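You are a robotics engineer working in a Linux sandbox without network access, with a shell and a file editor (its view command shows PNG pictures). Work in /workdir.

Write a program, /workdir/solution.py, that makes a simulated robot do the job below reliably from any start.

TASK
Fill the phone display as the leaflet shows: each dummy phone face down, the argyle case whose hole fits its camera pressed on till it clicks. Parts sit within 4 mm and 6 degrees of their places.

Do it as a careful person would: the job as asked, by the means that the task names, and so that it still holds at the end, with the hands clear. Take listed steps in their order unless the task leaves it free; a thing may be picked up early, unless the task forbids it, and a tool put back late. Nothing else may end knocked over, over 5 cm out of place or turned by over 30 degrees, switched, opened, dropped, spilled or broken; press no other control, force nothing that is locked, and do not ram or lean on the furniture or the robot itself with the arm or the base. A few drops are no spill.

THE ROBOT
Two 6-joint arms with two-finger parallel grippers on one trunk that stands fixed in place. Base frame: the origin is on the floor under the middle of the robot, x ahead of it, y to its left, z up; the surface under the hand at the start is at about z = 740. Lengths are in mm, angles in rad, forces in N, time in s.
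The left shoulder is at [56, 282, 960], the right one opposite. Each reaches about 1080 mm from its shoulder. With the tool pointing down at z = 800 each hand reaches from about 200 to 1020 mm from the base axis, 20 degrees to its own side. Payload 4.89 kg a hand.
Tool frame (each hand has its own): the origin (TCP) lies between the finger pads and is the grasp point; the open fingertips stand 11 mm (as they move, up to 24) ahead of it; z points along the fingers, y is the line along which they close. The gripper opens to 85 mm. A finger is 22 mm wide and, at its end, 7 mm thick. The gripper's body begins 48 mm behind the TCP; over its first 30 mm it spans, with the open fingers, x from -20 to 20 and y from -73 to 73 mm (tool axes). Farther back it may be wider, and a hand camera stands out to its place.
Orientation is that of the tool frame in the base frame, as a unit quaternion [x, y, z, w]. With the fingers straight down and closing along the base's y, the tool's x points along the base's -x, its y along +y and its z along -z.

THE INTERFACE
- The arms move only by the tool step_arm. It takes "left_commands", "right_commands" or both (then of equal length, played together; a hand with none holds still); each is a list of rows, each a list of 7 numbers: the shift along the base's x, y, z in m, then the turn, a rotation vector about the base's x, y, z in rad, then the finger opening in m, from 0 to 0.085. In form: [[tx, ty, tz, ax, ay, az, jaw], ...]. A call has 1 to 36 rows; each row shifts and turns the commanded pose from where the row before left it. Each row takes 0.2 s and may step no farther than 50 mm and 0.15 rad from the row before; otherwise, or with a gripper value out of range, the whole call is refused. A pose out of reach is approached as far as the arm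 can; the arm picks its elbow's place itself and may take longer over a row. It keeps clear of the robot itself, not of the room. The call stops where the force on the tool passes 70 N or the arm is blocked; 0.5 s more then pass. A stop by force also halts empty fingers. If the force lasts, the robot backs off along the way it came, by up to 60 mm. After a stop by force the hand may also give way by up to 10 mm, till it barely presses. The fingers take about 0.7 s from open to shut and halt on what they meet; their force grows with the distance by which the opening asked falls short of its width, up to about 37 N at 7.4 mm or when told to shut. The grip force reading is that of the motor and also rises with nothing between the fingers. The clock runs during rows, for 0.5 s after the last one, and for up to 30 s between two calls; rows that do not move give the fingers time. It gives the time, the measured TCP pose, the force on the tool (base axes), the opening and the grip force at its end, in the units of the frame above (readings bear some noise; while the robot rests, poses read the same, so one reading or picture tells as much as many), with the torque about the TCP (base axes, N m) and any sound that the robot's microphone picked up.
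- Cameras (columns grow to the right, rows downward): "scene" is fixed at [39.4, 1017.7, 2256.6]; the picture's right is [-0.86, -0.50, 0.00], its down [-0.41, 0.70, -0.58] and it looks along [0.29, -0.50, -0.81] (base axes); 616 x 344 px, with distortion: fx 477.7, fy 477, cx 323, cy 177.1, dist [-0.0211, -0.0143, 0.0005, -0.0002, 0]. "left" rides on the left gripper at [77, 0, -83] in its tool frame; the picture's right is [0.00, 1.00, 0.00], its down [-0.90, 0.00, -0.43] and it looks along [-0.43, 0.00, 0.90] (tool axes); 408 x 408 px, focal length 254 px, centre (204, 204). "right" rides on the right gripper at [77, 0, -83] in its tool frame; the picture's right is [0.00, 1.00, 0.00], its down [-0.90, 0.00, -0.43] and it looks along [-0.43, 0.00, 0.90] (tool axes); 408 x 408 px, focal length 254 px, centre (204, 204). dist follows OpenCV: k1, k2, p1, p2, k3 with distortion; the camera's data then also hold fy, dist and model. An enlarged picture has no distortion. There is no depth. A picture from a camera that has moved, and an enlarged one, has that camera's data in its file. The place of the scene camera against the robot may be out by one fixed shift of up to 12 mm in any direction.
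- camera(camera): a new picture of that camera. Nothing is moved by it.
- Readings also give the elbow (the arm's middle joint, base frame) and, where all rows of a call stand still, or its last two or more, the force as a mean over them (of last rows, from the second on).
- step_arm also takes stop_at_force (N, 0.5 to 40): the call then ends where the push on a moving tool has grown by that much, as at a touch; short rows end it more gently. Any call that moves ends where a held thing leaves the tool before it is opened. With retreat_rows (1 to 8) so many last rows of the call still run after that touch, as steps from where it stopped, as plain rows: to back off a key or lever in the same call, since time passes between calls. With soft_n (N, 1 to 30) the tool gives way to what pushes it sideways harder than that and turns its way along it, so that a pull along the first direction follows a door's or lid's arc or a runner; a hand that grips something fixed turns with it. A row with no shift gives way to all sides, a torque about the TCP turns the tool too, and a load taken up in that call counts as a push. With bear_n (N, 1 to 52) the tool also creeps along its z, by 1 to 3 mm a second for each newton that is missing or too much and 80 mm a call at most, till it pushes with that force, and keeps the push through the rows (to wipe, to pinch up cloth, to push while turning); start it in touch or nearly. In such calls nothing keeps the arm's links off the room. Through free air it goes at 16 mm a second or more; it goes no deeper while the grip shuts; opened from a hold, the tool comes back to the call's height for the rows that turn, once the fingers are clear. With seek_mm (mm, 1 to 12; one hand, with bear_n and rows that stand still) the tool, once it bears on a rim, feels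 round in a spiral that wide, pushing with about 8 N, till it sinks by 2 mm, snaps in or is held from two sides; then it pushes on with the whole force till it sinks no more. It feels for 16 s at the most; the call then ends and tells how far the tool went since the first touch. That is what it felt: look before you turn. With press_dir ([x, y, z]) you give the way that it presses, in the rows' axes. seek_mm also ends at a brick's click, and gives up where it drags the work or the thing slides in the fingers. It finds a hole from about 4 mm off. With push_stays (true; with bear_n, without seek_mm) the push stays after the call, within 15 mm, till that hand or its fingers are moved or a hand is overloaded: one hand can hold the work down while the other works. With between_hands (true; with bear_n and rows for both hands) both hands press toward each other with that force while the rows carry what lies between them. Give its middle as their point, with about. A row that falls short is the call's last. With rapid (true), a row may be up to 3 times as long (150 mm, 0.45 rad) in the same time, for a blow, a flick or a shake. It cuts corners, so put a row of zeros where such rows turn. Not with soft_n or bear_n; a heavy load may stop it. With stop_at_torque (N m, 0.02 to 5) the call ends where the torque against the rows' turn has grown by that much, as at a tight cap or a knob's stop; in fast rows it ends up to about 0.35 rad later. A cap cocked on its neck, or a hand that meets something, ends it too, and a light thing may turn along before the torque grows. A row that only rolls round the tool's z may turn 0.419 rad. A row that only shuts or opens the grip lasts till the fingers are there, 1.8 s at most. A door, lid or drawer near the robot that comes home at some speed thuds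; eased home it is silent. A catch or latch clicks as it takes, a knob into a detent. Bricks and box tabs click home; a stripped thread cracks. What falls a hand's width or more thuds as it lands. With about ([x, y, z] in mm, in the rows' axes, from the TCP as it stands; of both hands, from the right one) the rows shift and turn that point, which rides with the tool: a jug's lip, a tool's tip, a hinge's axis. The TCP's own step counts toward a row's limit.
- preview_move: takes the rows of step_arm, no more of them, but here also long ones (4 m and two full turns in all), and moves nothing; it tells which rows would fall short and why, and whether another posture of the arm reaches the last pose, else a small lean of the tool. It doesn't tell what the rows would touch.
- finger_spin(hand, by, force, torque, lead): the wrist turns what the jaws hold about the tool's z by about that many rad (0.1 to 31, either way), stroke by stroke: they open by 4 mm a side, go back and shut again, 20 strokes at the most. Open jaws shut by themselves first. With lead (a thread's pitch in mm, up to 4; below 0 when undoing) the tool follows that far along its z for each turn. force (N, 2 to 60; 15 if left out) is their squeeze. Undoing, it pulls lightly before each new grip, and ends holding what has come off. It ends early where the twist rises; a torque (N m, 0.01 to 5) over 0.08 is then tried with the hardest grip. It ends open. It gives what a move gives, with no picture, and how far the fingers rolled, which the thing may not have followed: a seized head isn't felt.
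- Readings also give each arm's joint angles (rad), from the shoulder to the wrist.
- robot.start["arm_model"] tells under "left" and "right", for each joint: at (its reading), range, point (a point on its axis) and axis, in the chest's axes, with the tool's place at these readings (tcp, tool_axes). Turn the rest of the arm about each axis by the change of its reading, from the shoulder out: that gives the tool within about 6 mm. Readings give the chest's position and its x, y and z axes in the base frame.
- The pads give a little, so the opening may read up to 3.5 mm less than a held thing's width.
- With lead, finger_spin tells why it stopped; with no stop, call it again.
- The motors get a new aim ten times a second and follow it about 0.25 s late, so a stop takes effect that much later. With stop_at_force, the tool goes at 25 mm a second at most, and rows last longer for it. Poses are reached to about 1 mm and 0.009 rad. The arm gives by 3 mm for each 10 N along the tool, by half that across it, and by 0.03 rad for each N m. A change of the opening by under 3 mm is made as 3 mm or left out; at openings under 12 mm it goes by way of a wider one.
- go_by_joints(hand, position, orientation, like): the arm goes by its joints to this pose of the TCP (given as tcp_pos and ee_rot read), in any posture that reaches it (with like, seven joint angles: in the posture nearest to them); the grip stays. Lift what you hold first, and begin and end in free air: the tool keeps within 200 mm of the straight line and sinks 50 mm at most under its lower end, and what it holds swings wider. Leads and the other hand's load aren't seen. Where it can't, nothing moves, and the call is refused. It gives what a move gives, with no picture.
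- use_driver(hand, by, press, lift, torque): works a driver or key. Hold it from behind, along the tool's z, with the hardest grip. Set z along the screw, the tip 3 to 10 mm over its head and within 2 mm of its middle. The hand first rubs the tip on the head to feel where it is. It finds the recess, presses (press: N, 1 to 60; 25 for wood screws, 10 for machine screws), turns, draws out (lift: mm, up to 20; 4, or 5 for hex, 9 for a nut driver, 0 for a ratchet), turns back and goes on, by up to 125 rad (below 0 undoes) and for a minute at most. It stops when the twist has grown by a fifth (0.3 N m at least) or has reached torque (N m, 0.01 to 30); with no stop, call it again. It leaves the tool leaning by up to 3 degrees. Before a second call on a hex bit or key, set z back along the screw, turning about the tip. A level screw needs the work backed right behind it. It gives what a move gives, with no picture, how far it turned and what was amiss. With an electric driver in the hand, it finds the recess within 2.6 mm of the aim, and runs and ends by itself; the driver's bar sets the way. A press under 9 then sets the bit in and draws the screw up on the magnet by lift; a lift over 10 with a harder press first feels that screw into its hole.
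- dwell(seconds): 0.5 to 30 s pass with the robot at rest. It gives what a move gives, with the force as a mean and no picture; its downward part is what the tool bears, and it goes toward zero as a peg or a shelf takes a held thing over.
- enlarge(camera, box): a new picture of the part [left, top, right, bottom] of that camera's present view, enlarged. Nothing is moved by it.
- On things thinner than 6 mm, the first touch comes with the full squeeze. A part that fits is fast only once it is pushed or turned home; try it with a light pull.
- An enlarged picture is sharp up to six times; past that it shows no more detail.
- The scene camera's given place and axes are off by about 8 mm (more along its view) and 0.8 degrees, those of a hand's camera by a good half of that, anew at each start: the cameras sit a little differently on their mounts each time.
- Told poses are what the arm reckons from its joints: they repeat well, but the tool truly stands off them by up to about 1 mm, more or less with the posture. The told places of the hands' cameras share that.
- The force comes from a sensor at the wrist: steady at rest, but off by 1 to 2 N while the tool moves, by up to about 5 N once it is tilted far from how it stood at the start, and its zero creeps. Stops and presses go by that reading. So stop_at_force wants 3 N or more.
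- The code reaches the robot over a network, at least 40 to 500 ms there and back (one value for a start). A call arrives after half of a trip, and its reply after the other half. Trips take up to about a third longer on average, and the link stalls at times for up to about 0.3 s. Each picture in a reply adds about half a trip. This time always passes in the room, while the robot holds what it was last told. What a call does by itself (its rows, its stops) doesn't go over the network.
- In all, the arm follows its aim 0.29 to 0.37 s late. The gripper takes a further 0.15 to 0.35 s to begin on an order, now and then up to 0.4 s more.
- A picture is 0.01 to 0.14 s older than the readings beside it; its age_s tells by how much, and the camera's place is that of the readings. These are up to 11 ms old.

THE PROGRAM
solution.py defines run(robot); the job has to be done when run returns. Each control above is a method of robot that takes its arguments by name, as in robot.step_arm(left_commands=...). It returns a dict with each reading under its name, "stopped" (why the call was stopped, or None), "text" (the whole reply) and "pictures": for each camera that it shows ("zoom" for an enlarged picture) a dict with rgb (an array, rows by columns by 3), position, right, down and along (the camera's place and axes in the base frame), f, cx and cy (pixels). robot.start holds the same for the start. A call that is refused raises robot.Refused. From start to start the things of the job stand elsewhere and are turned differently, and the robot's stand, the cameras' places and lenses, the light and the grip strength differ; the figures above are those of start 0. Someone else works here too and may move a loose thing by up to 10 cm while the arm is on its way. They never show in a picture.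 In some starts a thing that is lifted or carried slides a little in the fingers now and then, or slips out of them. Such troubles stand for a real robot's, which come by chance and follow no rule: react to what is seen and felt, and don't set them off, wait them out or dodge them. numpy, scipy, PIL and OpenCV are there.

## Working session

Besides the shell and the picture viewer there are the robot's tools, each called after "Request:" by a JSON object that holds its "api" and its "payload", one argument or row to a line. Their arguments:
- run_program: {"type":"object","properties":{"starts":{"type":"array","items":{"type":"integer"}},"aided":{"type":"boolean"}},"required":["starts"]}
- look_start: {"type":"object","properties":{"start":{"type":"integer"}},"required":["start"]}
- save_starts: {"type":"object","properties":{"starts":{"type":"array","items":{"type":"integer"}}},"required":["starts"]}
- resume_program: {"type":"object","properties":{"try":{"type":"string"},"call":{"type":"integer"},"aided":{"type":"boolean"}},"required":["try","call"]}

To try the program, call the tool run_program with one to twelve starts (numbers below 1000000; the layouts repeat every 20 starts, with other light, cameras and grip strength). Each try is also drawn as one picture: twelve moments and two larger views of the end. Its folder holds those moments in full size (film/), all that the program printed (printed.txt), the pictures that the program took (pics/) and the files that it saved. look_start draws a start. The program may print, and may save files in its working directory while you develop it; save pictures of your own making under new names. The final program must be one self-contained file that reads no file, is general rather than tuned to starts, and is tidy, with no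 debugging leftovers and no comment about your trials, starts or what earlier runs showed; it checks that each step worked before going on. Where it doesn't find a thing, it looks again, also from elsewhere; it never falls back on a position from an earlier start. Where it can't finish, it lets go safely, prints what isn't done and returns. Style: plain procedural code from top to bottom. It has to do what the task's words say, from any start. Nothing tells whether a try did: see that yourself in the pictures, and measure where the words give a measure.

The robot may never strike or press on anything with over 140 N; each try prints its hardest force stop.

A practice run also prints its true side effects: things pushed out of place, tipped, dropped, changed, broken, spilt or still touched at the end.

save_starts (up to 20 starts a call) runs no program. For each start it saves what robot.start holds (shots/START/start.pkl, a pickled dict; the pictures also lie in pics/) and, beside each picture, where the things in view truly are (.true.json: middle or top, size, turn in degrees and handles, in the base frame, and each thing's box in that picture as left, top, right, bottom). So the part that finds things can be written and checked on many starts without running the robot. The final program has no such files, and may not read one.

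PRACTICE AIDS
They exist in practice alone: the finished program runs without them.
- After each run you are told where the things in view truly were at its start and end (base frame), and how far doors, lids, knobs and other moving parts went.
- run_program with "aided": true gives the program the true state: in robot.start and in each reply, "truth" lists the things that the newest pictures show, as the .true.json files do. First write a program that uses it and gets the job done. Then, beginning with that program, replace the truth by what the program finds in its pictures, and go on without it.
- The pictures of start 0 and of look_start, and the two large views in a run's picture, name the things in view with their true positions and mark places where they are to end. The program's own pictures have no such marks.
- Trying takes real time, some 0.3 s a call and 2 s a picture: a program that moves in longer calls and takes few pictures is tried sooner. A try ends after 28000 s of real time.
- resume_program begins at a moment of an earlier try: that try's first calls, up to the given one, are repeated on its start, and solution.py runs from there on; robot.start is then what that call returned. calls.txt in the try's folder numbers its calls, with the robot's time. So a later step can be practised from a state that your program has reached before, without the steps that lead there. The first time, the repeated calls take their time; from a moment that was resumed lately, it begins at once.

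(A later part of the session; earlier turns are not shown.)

View /tmp/m1.png

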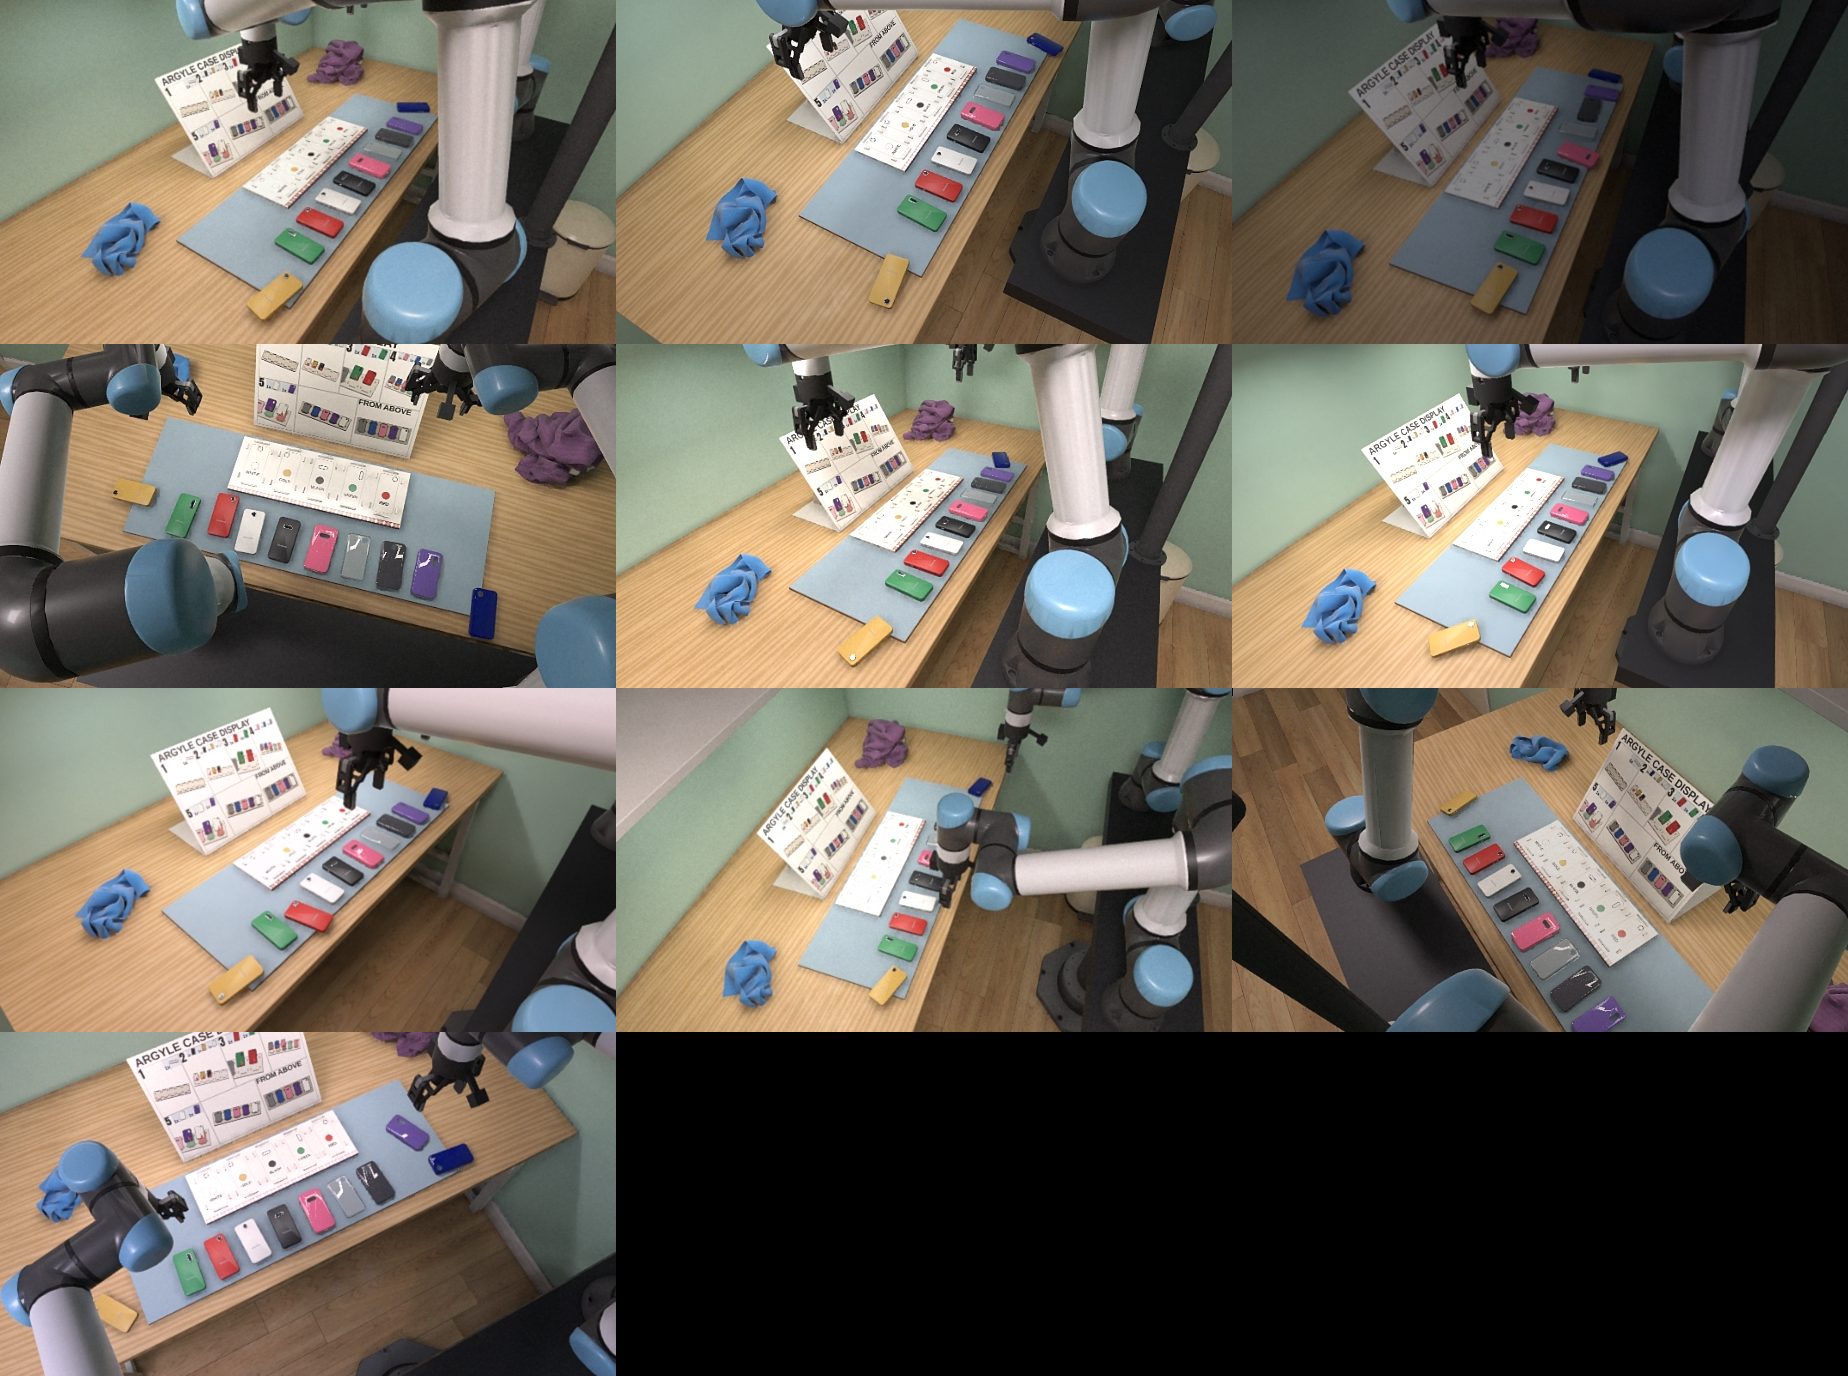

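```bash
cd /workdir; mkdir -p dev; cat > dev/common.py <<'E'
import numpy as np, cv2, pickle
from scipy.spatial.transform import Rotation as Rot
DOWN = Rot.from_quat([0,1,0,0])
class S: pass
st=S()
def init(robot):
    st.robot=robot; st.r=robot.start
    st.pos={h:np.array(robot.start[h+'_tcp_pos'],float) for h in('left','right')}
    st.rot={h:Rot.from_quat(robot.start[h+'_ee_rot']) for h in('left','right')}
    st.jaw={'left':85.,'right':85.}
def upd(r):
    st.r=r
    return r
def pose(h): return np.array(st.r[h+'_tcp_pos'],float),Rot.from_quat(st.r[h+'_ee_rot'])
def move(h,p=None,R=None,jaw=None,step=45,astep=0.14,**kw):
    p0,R0=pose(h)
    if p is None:p=p0
    if R is None:R=R0
    if jaw is not None: st.jaw[h]=jaw
    d=np.array(p,float)-p0; a=(R*R0.inv()).as_rotvec()
    n=int(max(1,np.ceil(np.linalg.norm(d)/step),np.ceil(np.linalg.norm(a)/astep)))
    rows=[[*(d/n/1000),*(a/n),st.jaw[h]/1000]]*n
    while rows:
        r=upd(st.robot.step_arm(**{h+'_commands':[list(map(float,x)) for x in rows[:36]]},**kw)); rows=rows[36:]
        print(h,'->',np.round(p,1),r[h+'_tcp_pos'],r['stopped'],r[h+'_ft_force'],r[h+'_gripper_width'],r['time'],list(r.get('pictures',{})))
    return r
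def save(name,pic):
    cv2.imwrite(name+'.png',pic['rgb'][:,:,::-1]); pickle.dump(pic,open(name+'.pkl','wb'))
def zoom(cam,box,name):
    r=st.robot.enlarge(camera=cam,box=box); p=r['pictures']['zoom']; save(name,p); print(name,p['rgb'].shape,p['f'],p['cx'],p['cy'],r.get('time'),list(r)); return p
def snap(cam,name):
    r=st.robot.camera(camera=cam); p=r['pictures'][cam]; save(name,p); return p
def Ry(d): return Rot.from_euler('y',d,degrees=True)
def Rz(d): return Rot.from_euler('z',d,degrees=True)
def Rx(d): return Rot.from_euler('x',d,degrees=True)
CAM=np.array([77,0,-83.])
def camto(h,c,R): return move(h,np.array(c,float)-R.apply(CAM),R)
E
cat dev/common.py > solution.py; cat >> solution.py <<'E'
def run(robot):
    init(robot)
    print(robot.start.get('truth'))
    R=Ry(-35)*DOWN
    r=camto('left',[690,121,1030],R)
    print(r['text'])
    snap('left','leaf')
    zoom('left',[34,64,374,344],'leafz')
    for i,(x,y) in enumerate([(34,94),(144,94),(254,94),(34,194),(144,194),(254,194)]):
        zoom('left',[x,y,x+120,y+120],f'leaf{i}')
    R=Ry(25.5)*DOWN
    camto('left',[773,115,1080],R)
    snap('left','disp')
    zoom('left',[20,124,204,284],'dispa')
    zoom('left',[204,124,388,284],'dispb')
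    camto('left',[603,290,1000],R)
    snap('left','ph')
    zoom('left',[20,124,204,284],'pha')
    zoom('left',[204,124,388,284],'phb')
    camto('right',[603,-150,1050],R)
    snap('right','ca')
    zoom('right',[0,124,204,284],'caa')
    zoom('right',[204,124,408,284],'cab')
E
```

```text
(no output)
```

Request:
{"api": "run_program", "payload": {
  "starts": [0],
  "aided": true
}}

```text
start 0: the program ran to its end; ended at 14 s after 21 calls; force stops 0; side effects: none; picture: runs/003_start0/film.png
truly, at the start (base frame, mm): white dummy phone middle [603.0, 247.0, 755.0], turned -87.0 degrees; gold dummy phone middle [614.0, 566.0, 753.0], turned -71.0 degrees; black dummy phone middle [603.0, 161.0, 755.0], turned -92.0 degrees; green dummy phone middle [569.0, 422.0, 755.0], turned -96.0 degrees; red dummy phone middle [603.0, 333.0, 755.0], turned -89.0 degrees; small grey argyle case middle [603.0, -103.0, 754.0], turned -87.0 degrees; small blue argyle case middle [619.0, -372.0, 751.0], turned -6.0 degrees; small pink argyle case middle [603.0, 69.0, 754.0], turned -92.0 degrees; small purple argyle case middle [597.0, -225.0, 754.0], turned 1.0 degrees; small clear argyle case middle [603.0, -17.0, 754.0], turned -88.0 degrees; phone work mat middle [695.0, 115.0, 744.0], turned -90.0 degrees; phone display middle [773.0, 115.0, 755.0], turned -90.0 degrees; leaflet middle [1025.0, 121.0, 873.0], turned -90.0 degrees
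truly, at the end (base frame, mm): white dummy phone middle [603.0, 247.0, 755.0], turned -87.0 degrees; gold dummy phone middle [614.0, 566.0, 753.0], turned -71.0 degrees; black dummy phone middle [603.0, 161.0, 755.0], turned -92.0 degrees; green dummy phone middle [569.0, 422.0, 755.0], turned -96.0 degrees; red dummy phone middle [603.0, 333.0, 755.0], turned -89.0 degrees; small grey argyle case middle [603.0, -103.0, 754.0], turned -87.0 degrees; small blue argyle case middle [619.0, -372.0, 751.0], turned -6.0 degrees; small pink argyle case middle [603.0, 69.0, 754.0], turned -92.0 degrees; small purple argyle case middle [597.0, -225.0, 754.0], turned 1.0 degrees; small clear argyle case middle [603.0, -17.0, 754.0], turned -88.0 degrees; phone work mat middle [695.0, 115.0, 744.0], turned -90.0 degrees; phone display middle [773.0, 115.0, 755.0], turned -90.0 degrees; leaflet middle [1025.0, 121.0, 873.0], turned -90.0 degrees
, 1.721, 0.218]
left_elbow: [275.1, 354.9, 1321.0]
right_tcp_pos: [601.2, -184.1, 1093.1]
right_ee_rot: [0.0, 1.0, 0.0, 0.0]
right_ft_force: [-0.2, -0.1, 0.0]
right_wrist_torque: [0.01, -0.04, 0.0]
right_gripper_width: 85.2
right_grasp_force: 0.0
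right_joint angles: [0.182, 0.201, 0.0, 1.475, 1.677, 1.571, 0.182]
right_elbow: [142.1, -398.0, 1375.9]
left joints allow a turn about the tool's z of: [3.142, -2.793]
chest position: [0.0, -0.2, 960.0]
chest axes: [[1.0, -0.0001, 0.0], [0.0001, 1.0, 0.0001], [0.0, -0.0001, 1.0]]
leafz (408, 408, 3) 304.9 204.0 204.0 None ['stopped', 'text', '1.20 times; it has an f, cx and cy of its own', 'truth', 'pictures']
leaf0 (408, 408, 3) 863.8 578.0 374.0 None ['stopped', 'text', '3.40 times; it has an f, cx and cy of its own', 'truth', 'pictures']
leaf1 (408, 408, 3) 863.8 204.0 374.0 None ['stopped', 'text', '3.40 times; it has an f, cx and cy of its own', 'truth', 'pictures']
leaf2 (408, 408, 3) 863.8 -170.0 374.0 None ['stopped', 'text', '3.40 times; it has an f, cx and cy of its own', 'truth', 'pictures']
leaf3 (408, 408, 3) 863.8 578.0 34.0 None ['stopped', 'text', '3.40 times; it has an f, cx and cy of its own', 'truth', 'pictures']
leaf4 (408, 408, 3) 863.8 204.0 34.0 None ['stopped', 'text', '3.40 times; it has an f, cx and cy of its own', 'truth', 'pictures']
leaf5 (408, 408, 3) 863.8 -170.0 34.0 None ['stopped', 'text', '3.40 times; it has an f, cx and cy of its own', 'truth', 'pictures']
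left -> [806.8 115.  971.9] [804.9, 116.0, 976.1] None [0.6, 0.5, 0.1] 85.2 6.7 []
dispa (408, 408, 3) 563.3 408.0 204.0 None ['stopped', 'text', '2.22 times; it has an f, cx and cy of its own', 'truth', 'pictures']
dispb (408, 408, 3) 563.3 0.0 204.0 None ['stopped', 'text', '2.22 times; it has an f, cx and cy of its own', 'truth', 'pictures']
left -> [636.8 290.  891.9] [638.3, 289.4, 891.2] None [0.6, 0.0, 0.2] 85.2 10.9 []
pha (408, 408, 3) 563.3 408.0 204.0 None ['stopped', 'text', '2.22 times; it has an f, cx and cy of its own', 'truth', 'pictures']
phb (408, 408, 3) 563.3 0.0 204.0 None ['stopped', 'text', '2.22 times; it has an f, cx and cy of its own', 'truth', 'pictures']
right -> [ 636.8 -150.   941.9] [636.8, -150.4, 941.5] None [0.5, -0.3, 1.0] 85.2 13.5 []
caa (408, 408, 3) 508.1 408.0 204.0 None ['stopped', 'text', '2.00 times; it has an f, cx and cy of its own', 'truth', 'pictures']
cab (408, 408, 3) 508.1 0.0 204.0 None ['stopped', 'text', '2.00 times; it has an f, cx and cy of its own', 'truth', 'pictures']
```

```bash
cd /workdir; ls runs/003_start0 runs/003_start0/pics | head -80; cat runs/003_start0/calls.txt | head -30; cat > dev/mont.py <<'E'
import sys,cv2,numpy as np
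def mont(files,out,cols=3,size=None,label=False):
    ims=[cv2.imread(f) if isinstance(f,str) else f for f in files]
    if size: ims=[cv2.resize(i,None,fx=size,fy=size,interpolation=cv2.INTER_CUBIC if size>1 else cv2.INTER_AREA) for i in ims]
    h=max(i.shape[0] for i in ims); w=max(i.shape[1] for i in ims)
    rows=(len(ims)+cols-1)//cols
    W=np.zeros((rows*h,cols*w,3),np.uint8)
    for k,i in enumerate(ims):
        if i.ndim==2: i=np.dstack([i]*3)
        W[k//cols*h:k//cols*h+i.shape[0],k%cols*w:k%cols*w+i.shape[1]]=i
    cv2.imwrite(out,W)
if __name__=='__main__':
    mont(sys.argv[4:],sys.argv[1],int(sys.argv[2]),float(sys.argv[3]))
E
cd runs/003_start0; python3 ../../dev/mont.py /tmp/m.png 3 1.4 leaf?.png;  python3 ../../dev/mont.py /tmp/m2.png 3 1.4 disp.png dispa.png dispb.png ph.png pha.png phb.png ca.png caa.png cab.png
```

```text
runs/003_start0:
ca.pkl
ca.png
caa.pkl
caa.png
cab.pkl
cab.png
calls.txt
disp.pkl
disp.png
dispa.pkl
dispa.png
dispb.pkl
dispb.png
film
film.png
leaf.pkl
leaf.png
leaf0.pkl
leaf0.png
leaf1.pkl
leaf1.png
leaf2.pkl
leaf2.png
leaf3.pkl
leaf3.png
leaf4.pkl
leaf4.png
leaf5.pkl
leaf5.png
leafz.pkl
leafz.png
ph.pkl
ph.png
pha.pkl
pha.png
phb.pkl
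phb.png
pics
printed.txt
solution.py

runs/003_start0/pics:
000_left.json
000_left.png
000_right.json
000_right.png
000_scene.json
000_scene.png
002_left.json
002_left.png
003_zoom.json
003_zoom.png
004_zoom.json
004_zoom.png
005_zoom.json
005_zoom.png
006_zoom.json
006_zoom.png
007_zoom.json
007_zoom.png
008_zoom.json
008_zoom.png
009_zoom.json
009_zoom.png
012_left.json
012_left.png
013_zoom.json
013_zoom.png
014_zoom.json
014_zoom.png
016_left.json
016_left.png
017_zoom.json
017_zoom.png
018_zoom.json
018_zoom.png
021_right.json
021_right.png
022_zoom.json
1 1.8 s step_arm
2 2.0 s camera
3 2.3 s enlarge
4 2.6 s enlarge
5 2.9 s enlarge
6 3.2 s enlarge
7 3.4 s enlarge
8 3.7 s enlarge
9 4.0 s enlarge
10 6.7 s step_arm
11 6.9 s camera
12 7.2 s enlarge
13 7.5 s enlarge
14 10.9 s step_arm
15 11.1 s camera
16 11.4 s enlarge
17 11.7 s enlarge
18 13.5 s step_arm
19 13.7 s camera
20 14.0 s enlarge
21 14.2 s enlarge
```

View /tmp/m.png

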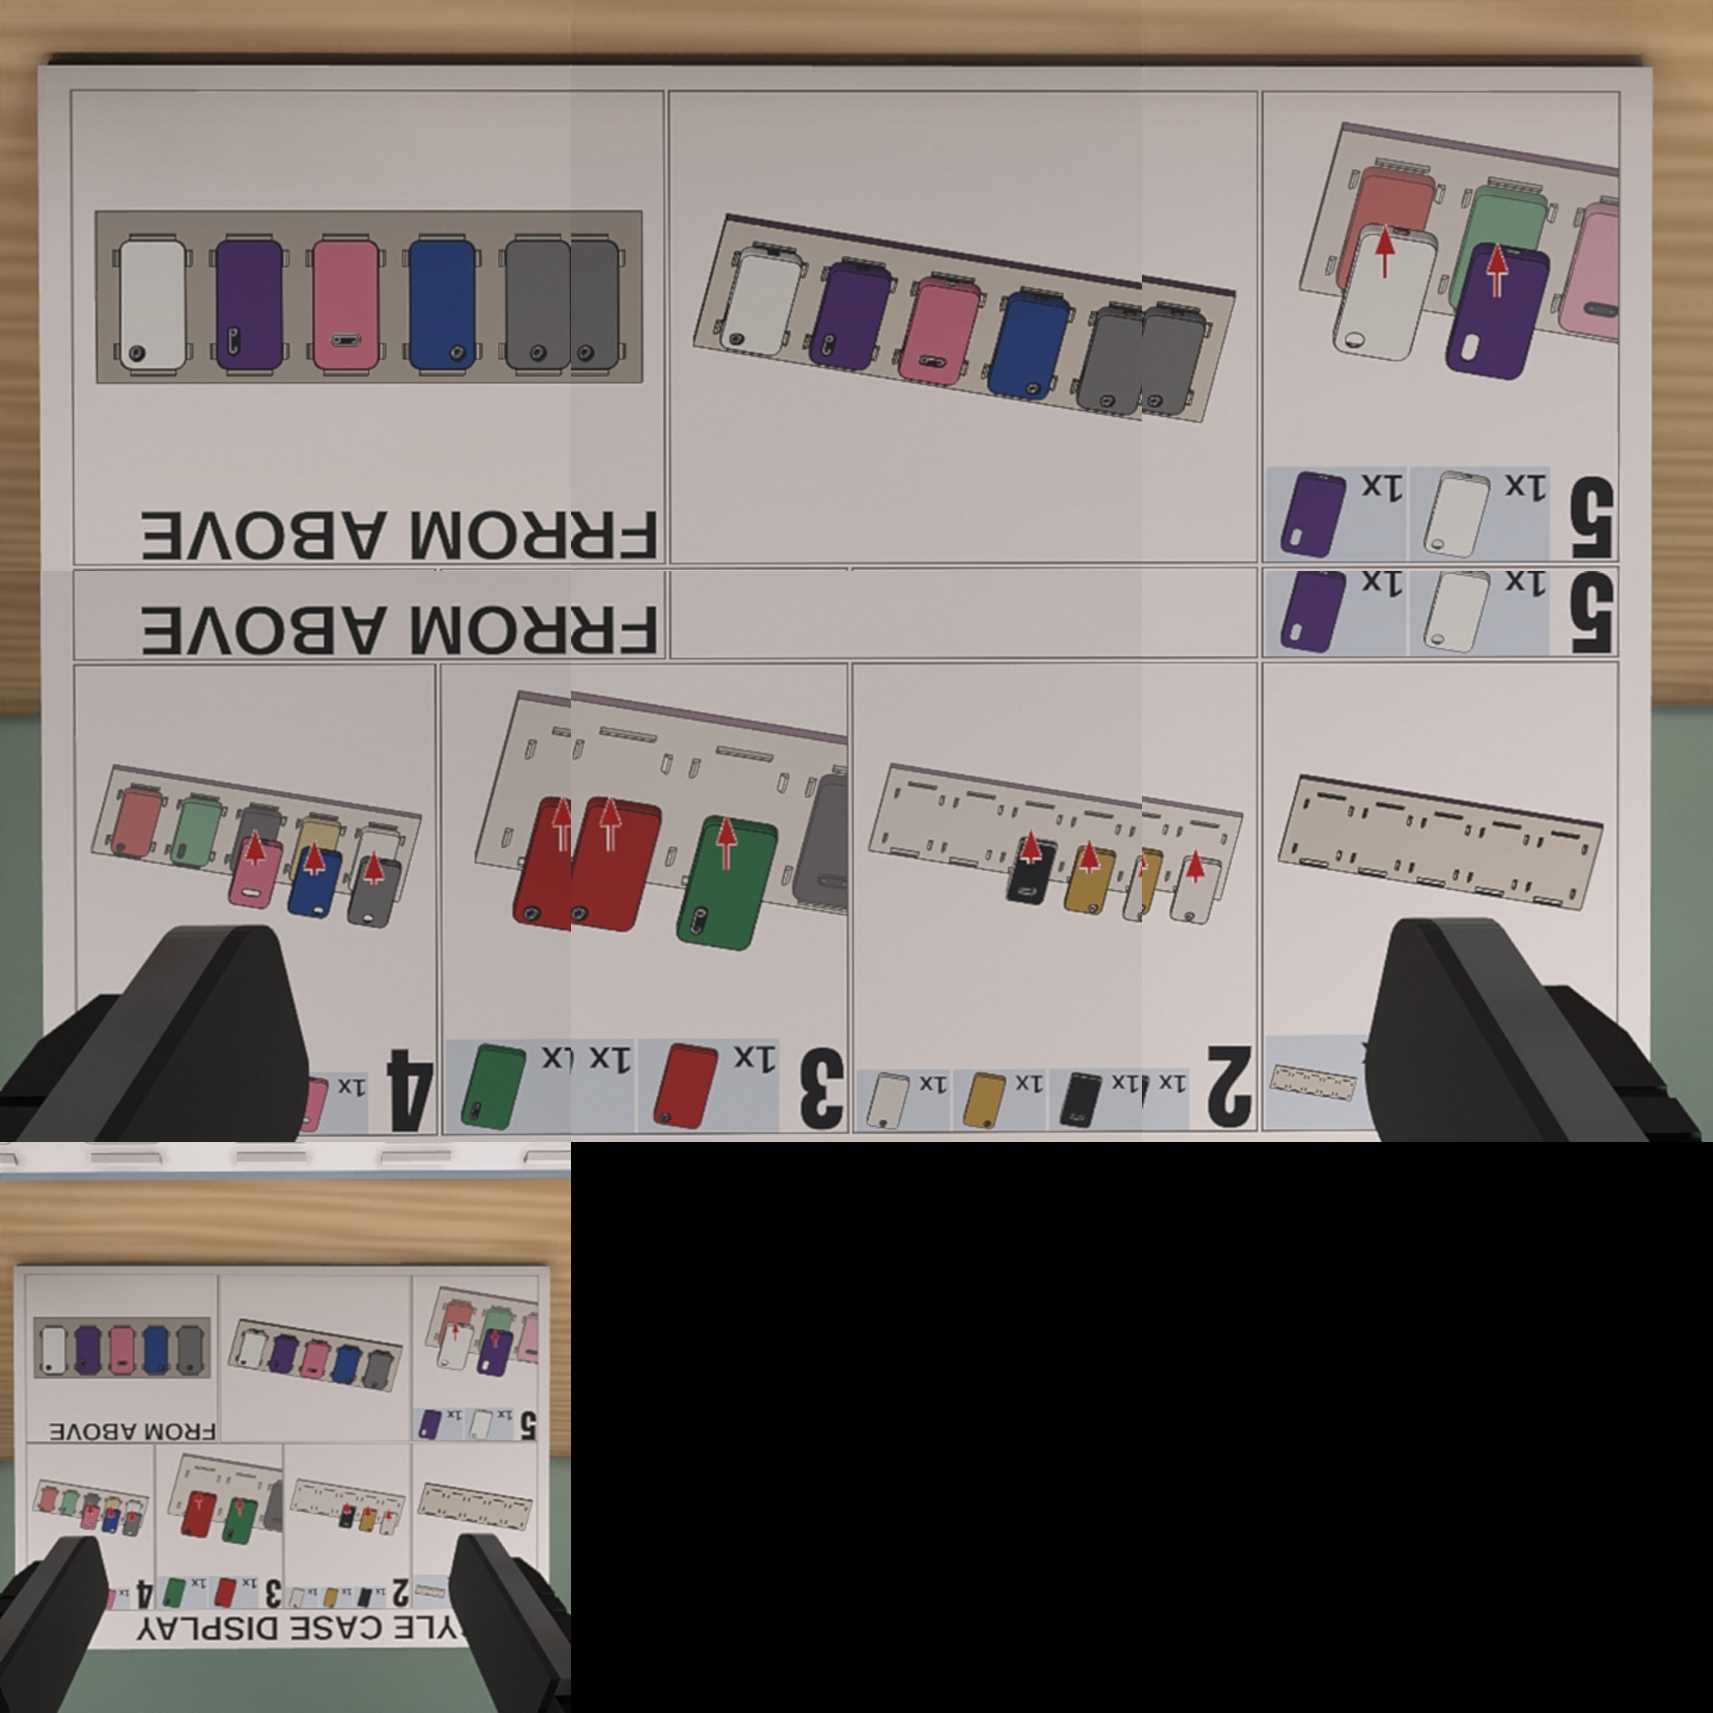

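View /tmp/m2.png

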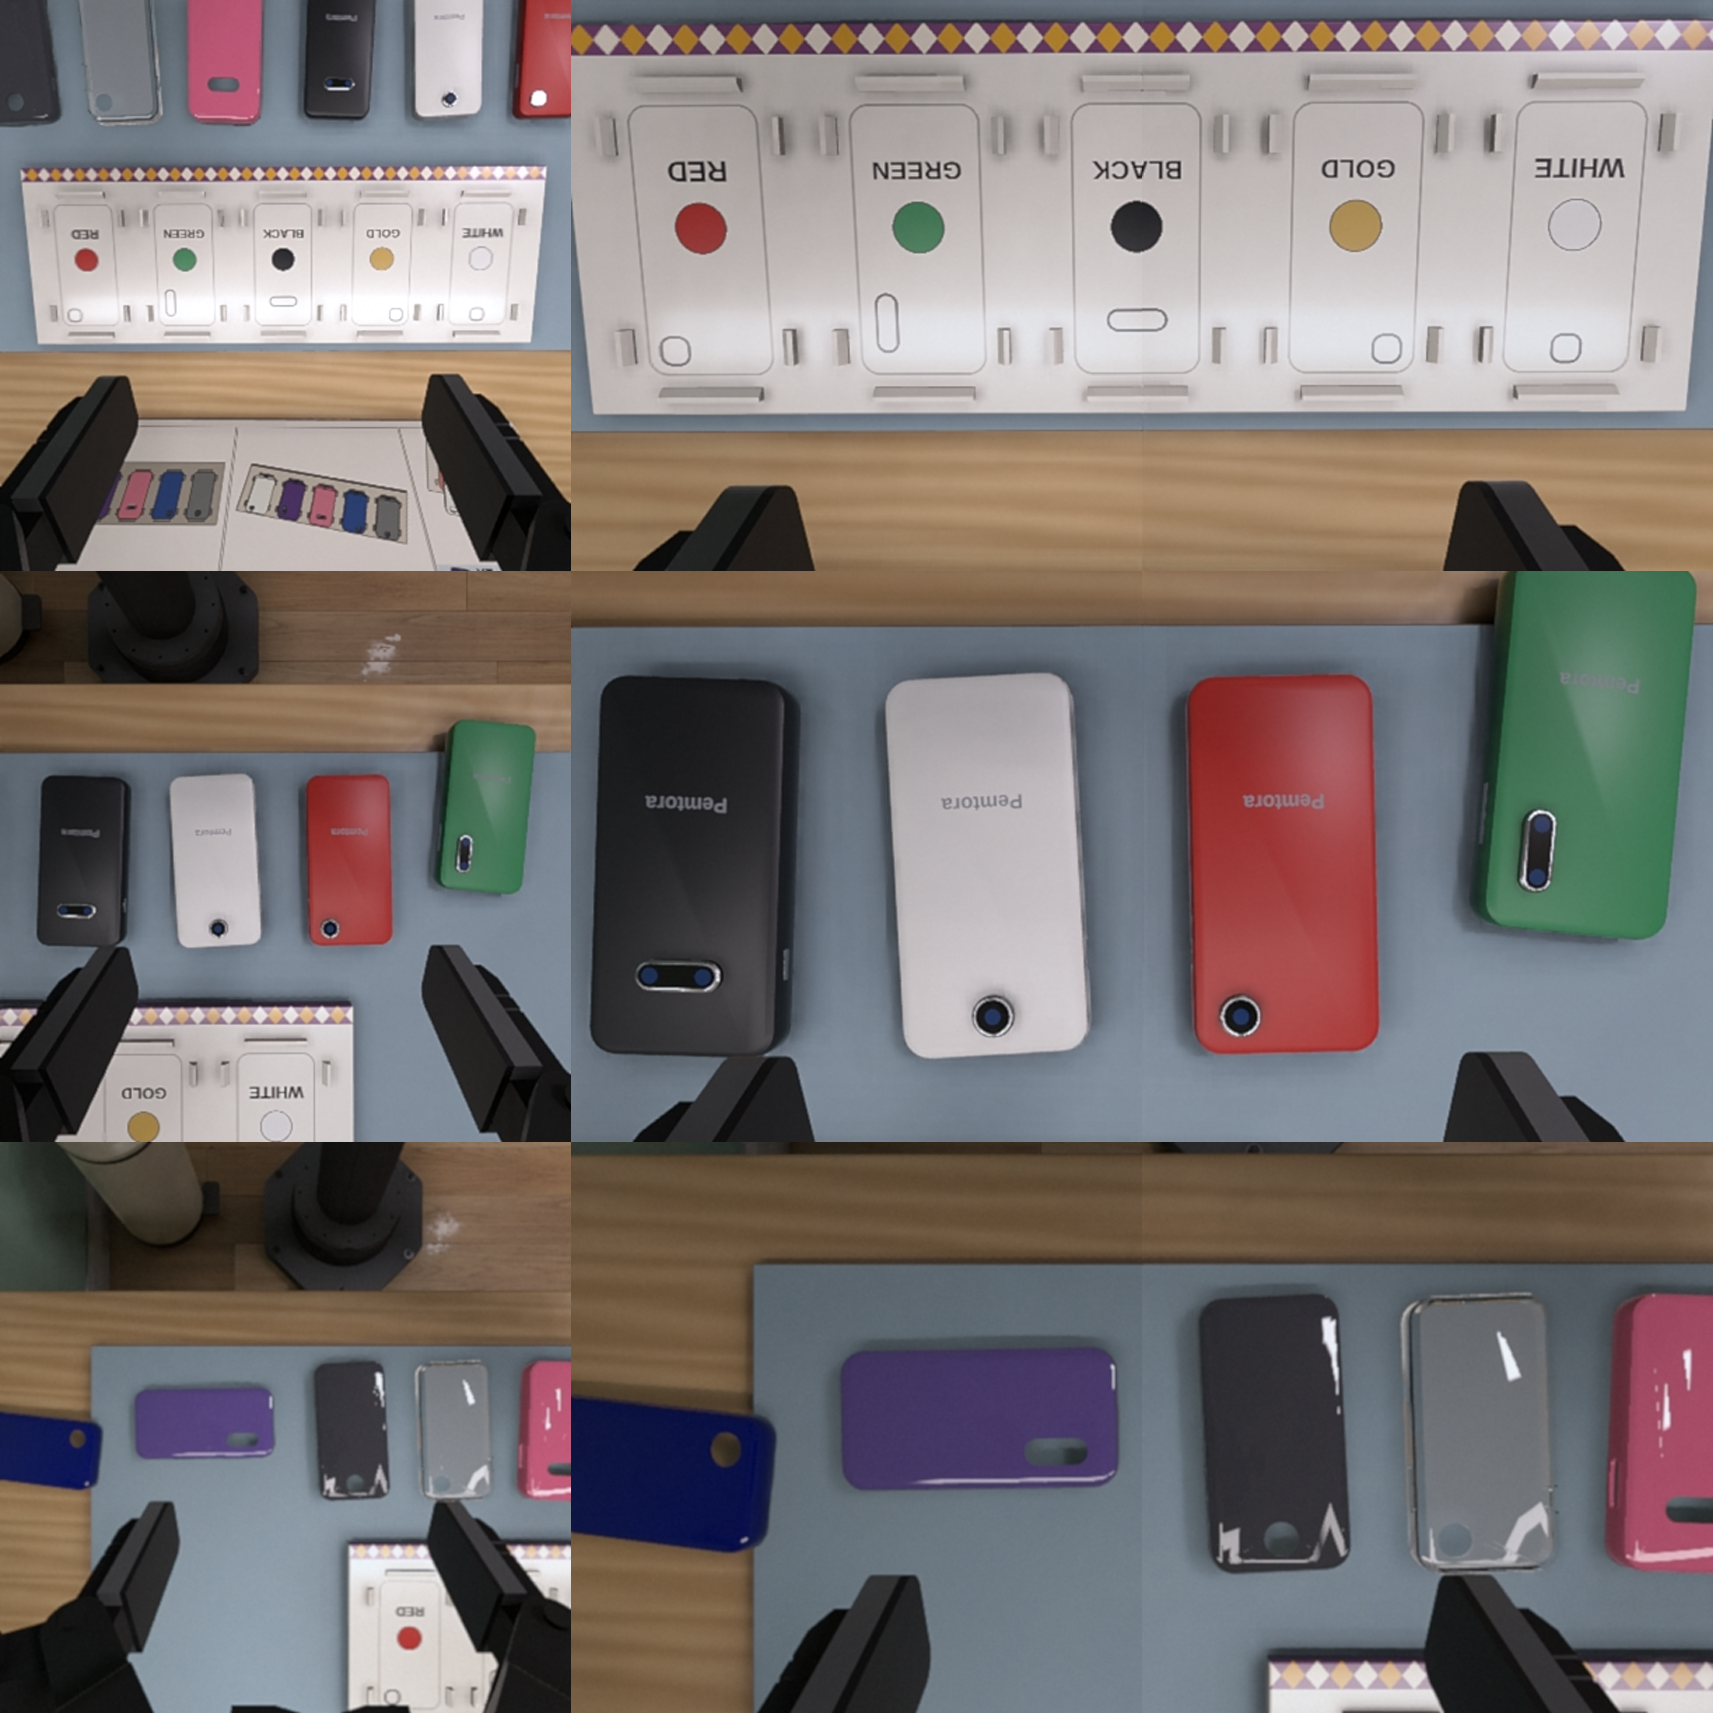

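```bash
cd /workdir; head -c 5000 runs/003_start0/printed.txt | cut -c1-400; cat > dev/kin.py <<'E'
import numpy as np,pickle
from scipy.spatial.transform import Rotation as Rot
from scipy.optimize import least_squares
d=pickle.load(open('/workdir/shots/0/start.pkl','rb'))
M=d['arm_model']; CH=np.array([0,0,960.])
def fk(h,q,pts=False):
    m=M[h]; R=np.eye(3); t=np.zeros(3); P=[]
    for a,p,q0,qq in zip(m['axis'],m['point'],m['at'],q):
        p=np.array(p); P.append(R@p+t+CH)
        Rj=Rot.from_rotvec(np.array(a)*(qq-q0)).as_matrix()
        t=t+R@(p-Rj@p); R=R@Rj
    out=(R@np.array(m['tcp'])+t+CH, R@np.array(m['tool_axes']).T)
    return (*out,P) if pts else out
if __name__=='__main__':
    for s in range(6):
        e=pickle.load(open(f'/workdir/shots/{s}/start.pkl','rb'))
        for h in('left','right'):
            print(fk(h,e[h+'_joint angles'])[0].round(1),e[h+'_tcp_pos'], e['arm_model'][h]['point'][0], e['arm_model'][h]['range']==M[h]['range'])
    for h in M:
        p,R,P=fk(h,[0,0,0,0,0,np.pi/2,0],True); print(h,p.round(1),R.round(2),np.round(P,1))
E
python3 dev/kin.py
```

```text
[{'name': 'white dummy phone', 'centre': [603.0, 247.0, 755.0], 'size': [54.0, 110.0, 14.0], 'yaw': -87.0, 'tilt': 0, 'foot_top_z': [748.0, 762.0]}, {'name': 'gold dummy phone', 'centre': [614.0, 566.0, 753.0], 'size': [54.0, 110.0, 14.0], 'yaw': -71.0, 'tilt': 9, 'foot_top_z': [740.0, 767.0]}, {'name': 'black dummy phone', 'centre': [603.0, 161.0, 755.0], 'size': [54.0, 110.0, 14.0], 'yaw': -92.0
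left -> [ 800.7  121.  1006.2] [800.3, 120.5, 1006.6] None [-0.7, -0.2, -1.2] 85.2 1.8 []
time: 1.8
left_tcp_pos: [800.3, 120.5, 1006.6]
left_ee_rot: [0.0, 0.955, 0.001, 0.297]
left_ft_force: [-0.7, -0.2, -1.2]
left_wrist_torque: [0.0, -0.12, -0.05]
left_gripper_width: 85.2
left_grasp_force: 0.1
left_joint angles: [0.262, 0.555, 0.0, 1.468, 2.609, 1.721, 0.218]
left_elbow: [275.1, 354.9, 1321.0]
right_tcp_pos: [601.2, -184.1, 1093.1]
right_ee_rot: [0.0, 1.0, 0.0, 0.0]
right_ft_force: [-0.2, -0.1, 0.0]
right_wrist_torque: [0.01, -0.04, 0.0]
right_gripper_width: 85.2
right_grasp_force: 0.0
right_joint angles: [0.182, 0.201, 0.0, 1.475, 1.677, 1.571, 0.182]
right_elbow: [142.1, -398.0, 1375.9]
left joints allow a turn about the tool's z of: [3.142, -2.793]
chest position: [0.0, -0.2, 960.0]
chest axes: [[1.0, -0.0001, 0.0], [0.0001, 1.0, 0.0001], [0.0, -0.0001, 1.0]]
leafz (408, 408, 3) 304.9 204.0 204.0 None ['stopped', 'text', '1.20 times; it has an f, cx and cy of its own', 'truth', 'pictures']
leaf0 (408, 408, 3) 863.8 578.0 374.0 None ['stopped', 'text', '3.40 times; it has an f, cx and cy of its own', 'truth', 'pictures']
leaf1 (408, 408, 3) 863.8 204.0 374.0 None ['stopped', 'text', '3.40 times; it has an f, cx and cy of its own', 'truth', 'pictures']
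leaf2 (408, 408, 3) 863.8 -170.0 374.0 None ['stopped', 'text', '3.40 times; it has an f, cx and cy of its own', 'truth', 'pictures']
leaf3 (408, 408, 3) 863.8 578.0 34.0 None ['stopped', 'text', '3.40 times; it has an f, cx and cy of its own', 'truth', 'pictures']
leaf4 (408, 408, 3) 863.8 204.0 34.0 None ['stopped', 'text', '3.40 times; it has an f, cx and cy of its own', 'truth', 'pictures']
leaf5 (408, 408, 3) 863.8 -170.0 34.0 None ['stopped', 'text', '3.40 times; it has an f, cx and cy of its own', 'truth', 'pictures']
left -> [806.8 115.  971.9] [804.9, 116.0, 976.1] None [0.6, 0.5, 0.1] 85.2 6.7 []
dispa (408, 408, 3) 563.3 408.0 204.0 None ['stopped', 'text', '2.22 times; it has an f, cx and cy of its own', 'truth', 'pictures']
dispb (408, 408, 3) 563.3 0.0 204.0 None ['stopped', 'text', '2.22 times; it has an f, cx and cy of its own', 'truth', 'pictures']
left -> [636.8 290.  891.9] [638.3, 289.4, 891.2] None [0.6, 0.0, 0.2] 85.2 10.9 []
pha (408, 408, 3) 563.3 408.0 204.0 None ['stopped', 'text', '2.22 times; it has an f, cx and cy of its own', 'truth', 'pictures']
phb (408, 408, 3) 563.3 0.0 204.0 None ['stopped', 'text', '2.22 times; it has an f, cx and cy of its own', 'truth', 'pictures']
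right -> [ 636.8 -150.   941.9] [636.8, -150.4, 941.5] None [0.5, -0.3, 1.0] 85.2 13.5 []
caa (408, 408, 3) 508.1 408.0 204.0 None ['stopped', 'text', '2.00 times; it has an f, cx and cy of its own', 'truth', 'pictures']
cab (408, 408, 3) 508.1 0.0 204.0 None ['stopped', 'text', '2.00 times; it has an f, cx and cy of its own', 'truth', 'pictures']
[673.3 267.  990.8] [672.6, 267.3, 990.1] [60.0, 420.0, 0.0] True
[ 601.2 -184.2 1093.3] [601.2, -184.0, 1093.1] [60.0, -420.0, 0.0] True
[ 529.1  320.5 1032.7] [529.9, 320.8, 1032.9] [60.0, 420.0, 0.0] True
[ 553.   -91.3 1079.1] [553.0, -91.5, 1078.9] [60.0, -420.0, 0.0] True
[ 544.1  134.  1062.8] [544.0, 134.0, 1062.9] [60.0, 420.0, 0.0] True
[ 610.2 -437.7 1074.3] [610.1, -437.8, 1074.8] [60.0, -420.0, 0.0] True
[ 510.2  233.2 1067.7] [509.8, 232.9, 1068.1] [60.0, 420.0, 0.0] True
[ 601.6 -259.3 1058.7] [602.2, -259.3, 1059.6] [60.0, -420.0, 0.0] True
[ 613.3  328.3 1073.8] [613.6, 328.3, 1074.6] [60.0, 420.0, 0.0] True
[ 546.4 -126.4  992.6] [546.1, -126.0, 992.8] [60.0, -420.0, 0.0] True
[ 590.   289.7 1007.4] [589.5, 289.3, 1007.3] [60.0, 420.0, 0.0] True
[ 537.6 -158.1 1077.1] [537.7, -158.5, 1076.7] [60.0, -420.0, 0.0] True
left [ 160.1  286.  1534.9] [[-1. -0. -0.]
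 [-0.  1.  0.]
 [ 0.  0. -1.]] [[  60.   420.   960. ]
 [  60.   282.   960. ]
 [  60.   282.   960. ]
 [  60.1  413.  1385. ]
 [  60.1  413.  1776.9]
 [  60.1  286.  1776.9]
 [ 160.1  286.  1676.9]]
right [ 159.9 -286.  1535. ] [[-1. -0.  0.]
 [-0.  1. -0.]
 [-0. -0. -1.]] [[  60.  -420.   960. ]
 [  60.  -282.   960. ]
 [  60.  -282.   960. ]
 [  60.  -413.  1385. ]
 [  59.9 -413.  1777.1]
 [  59.9 -286.  1777.1]
 [ 159.9 -286.  1677.1]]
```

View /workdir/runs/003_start0/film.png

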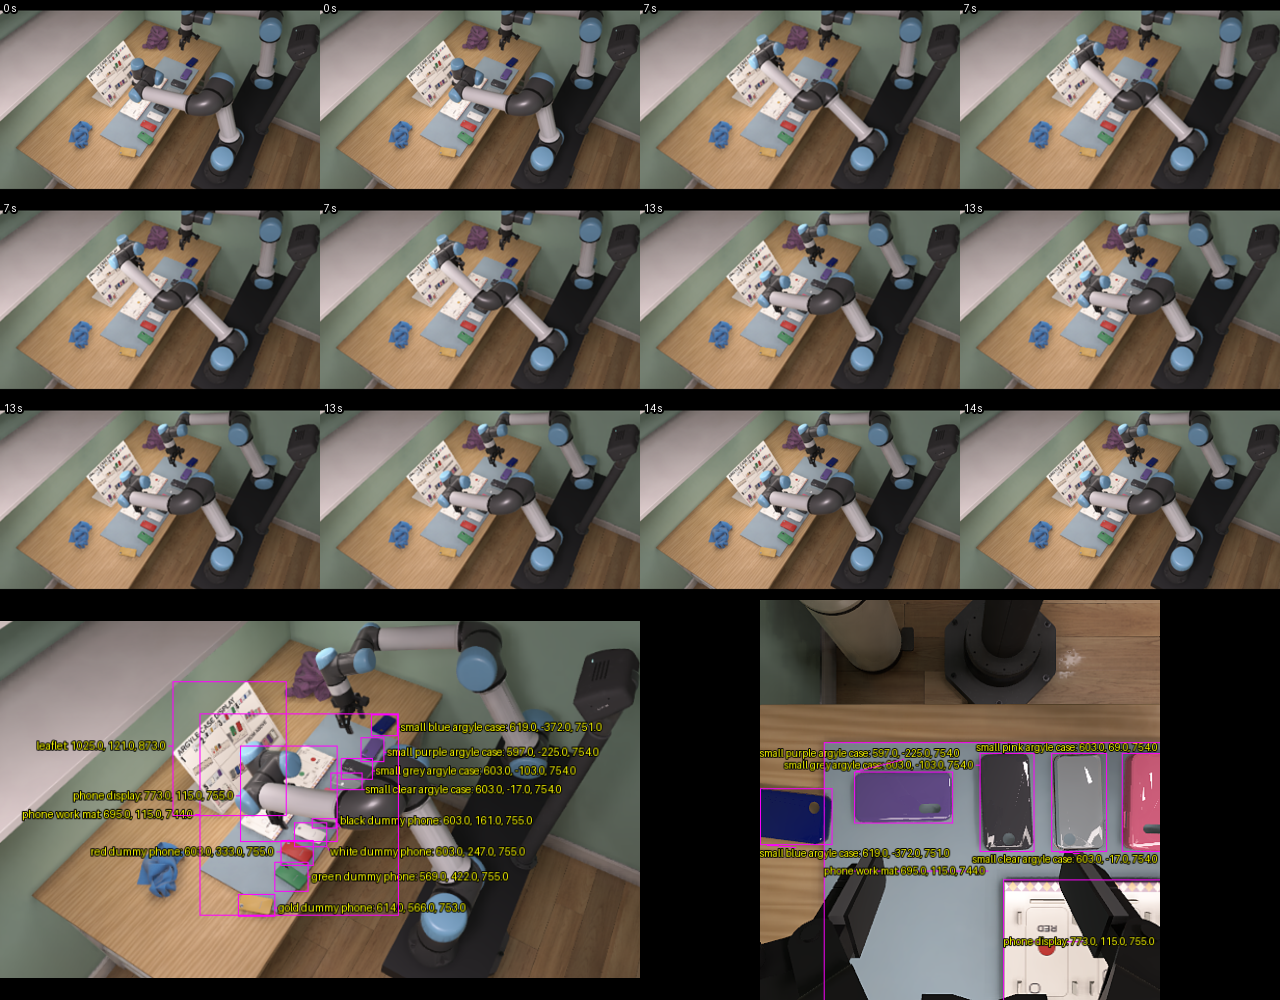

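```bash
cd /workdir; cat > dev/common.py <<'E'
import numpy as np, cv2, pickle
from scipy.spatial.transform import Rotation as Rot
DOWN = Rot.from_quat([0,1,0,0])
class S: pass
st=S()
def init(robot):
    st.robot=robot; st.r=robot.start
    st.jaw={'left':85.,'right':85.}
def upd(r):
    st.r=r
    return r
def pose(h): return np.array(st.r[h+'_tcp_pos'],float),Rot.from_quat(st.r[h+'_ee_rot'])
def rep(h,r,tag=''):
    extra=[l for l in r['text'].split('\n') if not l.startswith(('left','right','chest','time'))]
    print(tag,h,r['time'],r[h+'_tcp_pos'],(Rot.from_quat(r[h+'_ee_rot'])*DOWN.inv()).as_euler('xyz',degrees=True).round(2),'F',r[h+'_ft_force'],'T',r[h+'_wrist_torque'],'w',r[h+'_gripper_width'],r[h+'_grasp_force'],r['stopped'],extra)
def move(h,p=None,R=None,jaw=None,step=45,astep=0.14,hold=0,**kw):
    p0,R0=pose(h)
    if p is None:p=p0
    if R is None:R=R0
    if jaw is not None: st.jaw[h]=jaw
    d=np.array(p,float)-p0; a=(R*R0.inv()).as_rotvec()
    n=int(max(1,np.ceil(np.linalg.norm(d)/step),np.ceil(np.linalg.norm(a)/astep)))
    rows=[[*(d/n/1000),*(a/n),st.jaw[h]/1000]]*n+[[0]*6+[st.jaw[h]/1000]]*hold
    while rows:
        r=upd(st.robot.step_arm(**{h+'_commands':[list(map(float,x)) for x in rows[:36]]},**kw)); rows=rows[36:]
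        rep(h,r,str(np.round(p,1)))
        if r['stopped']: break
    return r
def rel(h,d=(0,0,0),jaw=None,n=1,hold=0,**kw):
    if jaw is not None: st.jaw[h]=jaw
    rows=[[*(np.array(d)/n/1000),0,0,0,st.jaw[h]/1000]]*n+[[0]*6+[st.jaw[h]/1000]]*hold
    r=upd(st.robot.step_arm(**{h+'_commands':[list(map(float,x)) for x in rows]},**kw)); rep(h,r,'rel'+str(d)); return r
def save(name,pic):
    pic=dict(pic); pic['state']={k:v for k,v in st.r.items() if k not in('pictures','text','truth')}
    cv2.imwrite(name+'.png',pic['rgb'][:,:,::-1]); pickle.dump(pic,open(name+'.pkl','wb'))
def zoom(cam,box,name):
    r=st.robot.enlarge(camera=cam,box=[int(b) for b in box]); p=r['pictures']['zoom']; save(name,p); return p
def snap(cam,name):
    r=st.robot.camera(camera=cam); p=r['pictures'][cam]; save(name,p); st.truth=r.get('truth'); return p
def truth(*names):
    for t in st.truth or []:
        if any(n in t['name'] for n in names): print('   TRUTH',{k:v for k,v in t.items() if k not in('size','box')})
def Ry(d): return Rot.from_euler('y',d,degrees=True)
def Rz(d): return Rot.from_euler('z',d,degrees=True)
def Rx(d): return Rot.from_euler('x',d,degrees=True)
CAM=np.array([77,0,-83.])
def camto(h,c,R,**kw): return move(h,np.array(c,float)-R.apply(CAM),R,**kw)
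E
cat dev/common.py > solution.py; cat >> solution.py <<'E'
def run(robot):
    init(robot)
    h='left'
    move('right',[500,-400,1050],DOWN)
    move(h,[540,430,1050],DOWN)
    move(h,[540,430,800],DOWN,hold=2)
    for j in (85,70,54,0):
        move(h,[540,430,785],DOWN,jaw=j,hold=4)
        snap(h,f'fing{j}')
        rel(h,(0,0,-35),n=14,stop_at_force=4)
        rel(h,(0,0,0),n=3)
        rel(h,(0,0,10))
    move(h,[540,430,850],DOWN,jaw=72)
    R=Rz(-2)*DOWN
    move(h,[403,161,850],R,hold=2)
    snap(h,'a0')
    move(h,[403,161,771],R,hold=2)
    snap(h,'a1')
    rel(h,jaw=0)
    rel(h,n=2)
    snap(h,'a2');truth('black')
    move(h,[403,161,830],R)
    snap(h,'a3');truth('black')
    move(h,[573,115,830],DOWN,hold=2)
    snap(h,'a4');truth('black')
    move(h,[573,115,790],DOWN,hold=2)
    snap(h,'a5');truth('black')
    rel(h,(0,0,-20),n=10,stop_at_force=4)
    snap(h,'a6');truth('black')
    rel(h,jaw=66)
    move(h,[573,115,850],DOWN,hold=2)
    snap(h,'a7');truth('black')
    move(h,[403,69,850],R,jaw=74,hold=2)
    snap(h,'b0')
    move(h,[403,69,772],R,hold=2)
    snap(h,'b1')
    rel(h,jaw=0)
    rel(h,n=2)
    snap(h,'b2');truth('pink')
    move(h,[403,69,830],R)
    snap(h,'b3');truth('pink')
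    move(h,[573,115,830],DOWN,hold=2)
    snap(h,'b4');truth('black','pink')
    move(h,[573,115,800],DOWN,hold=2)
    snap(h,'b5');truth('black','pink')
    rel(h,(0,0,-25),n=12,stop_at_force=4)
    snap(h,'b6');truth('black','pink')
    for i in range(10):
        r=rel(h,(0,0,-1.5),hold=2)
        snap(h,f'c{i}');truth('black','pink')
        if r[h+'_ft_force'][2]>35: break
    rel(h,jaw=70)
    move(h,[573,115,850],DOWN,hold=2)
    snap(h,'b7');truth('black','pink')
E
```

```text
(no output)
```

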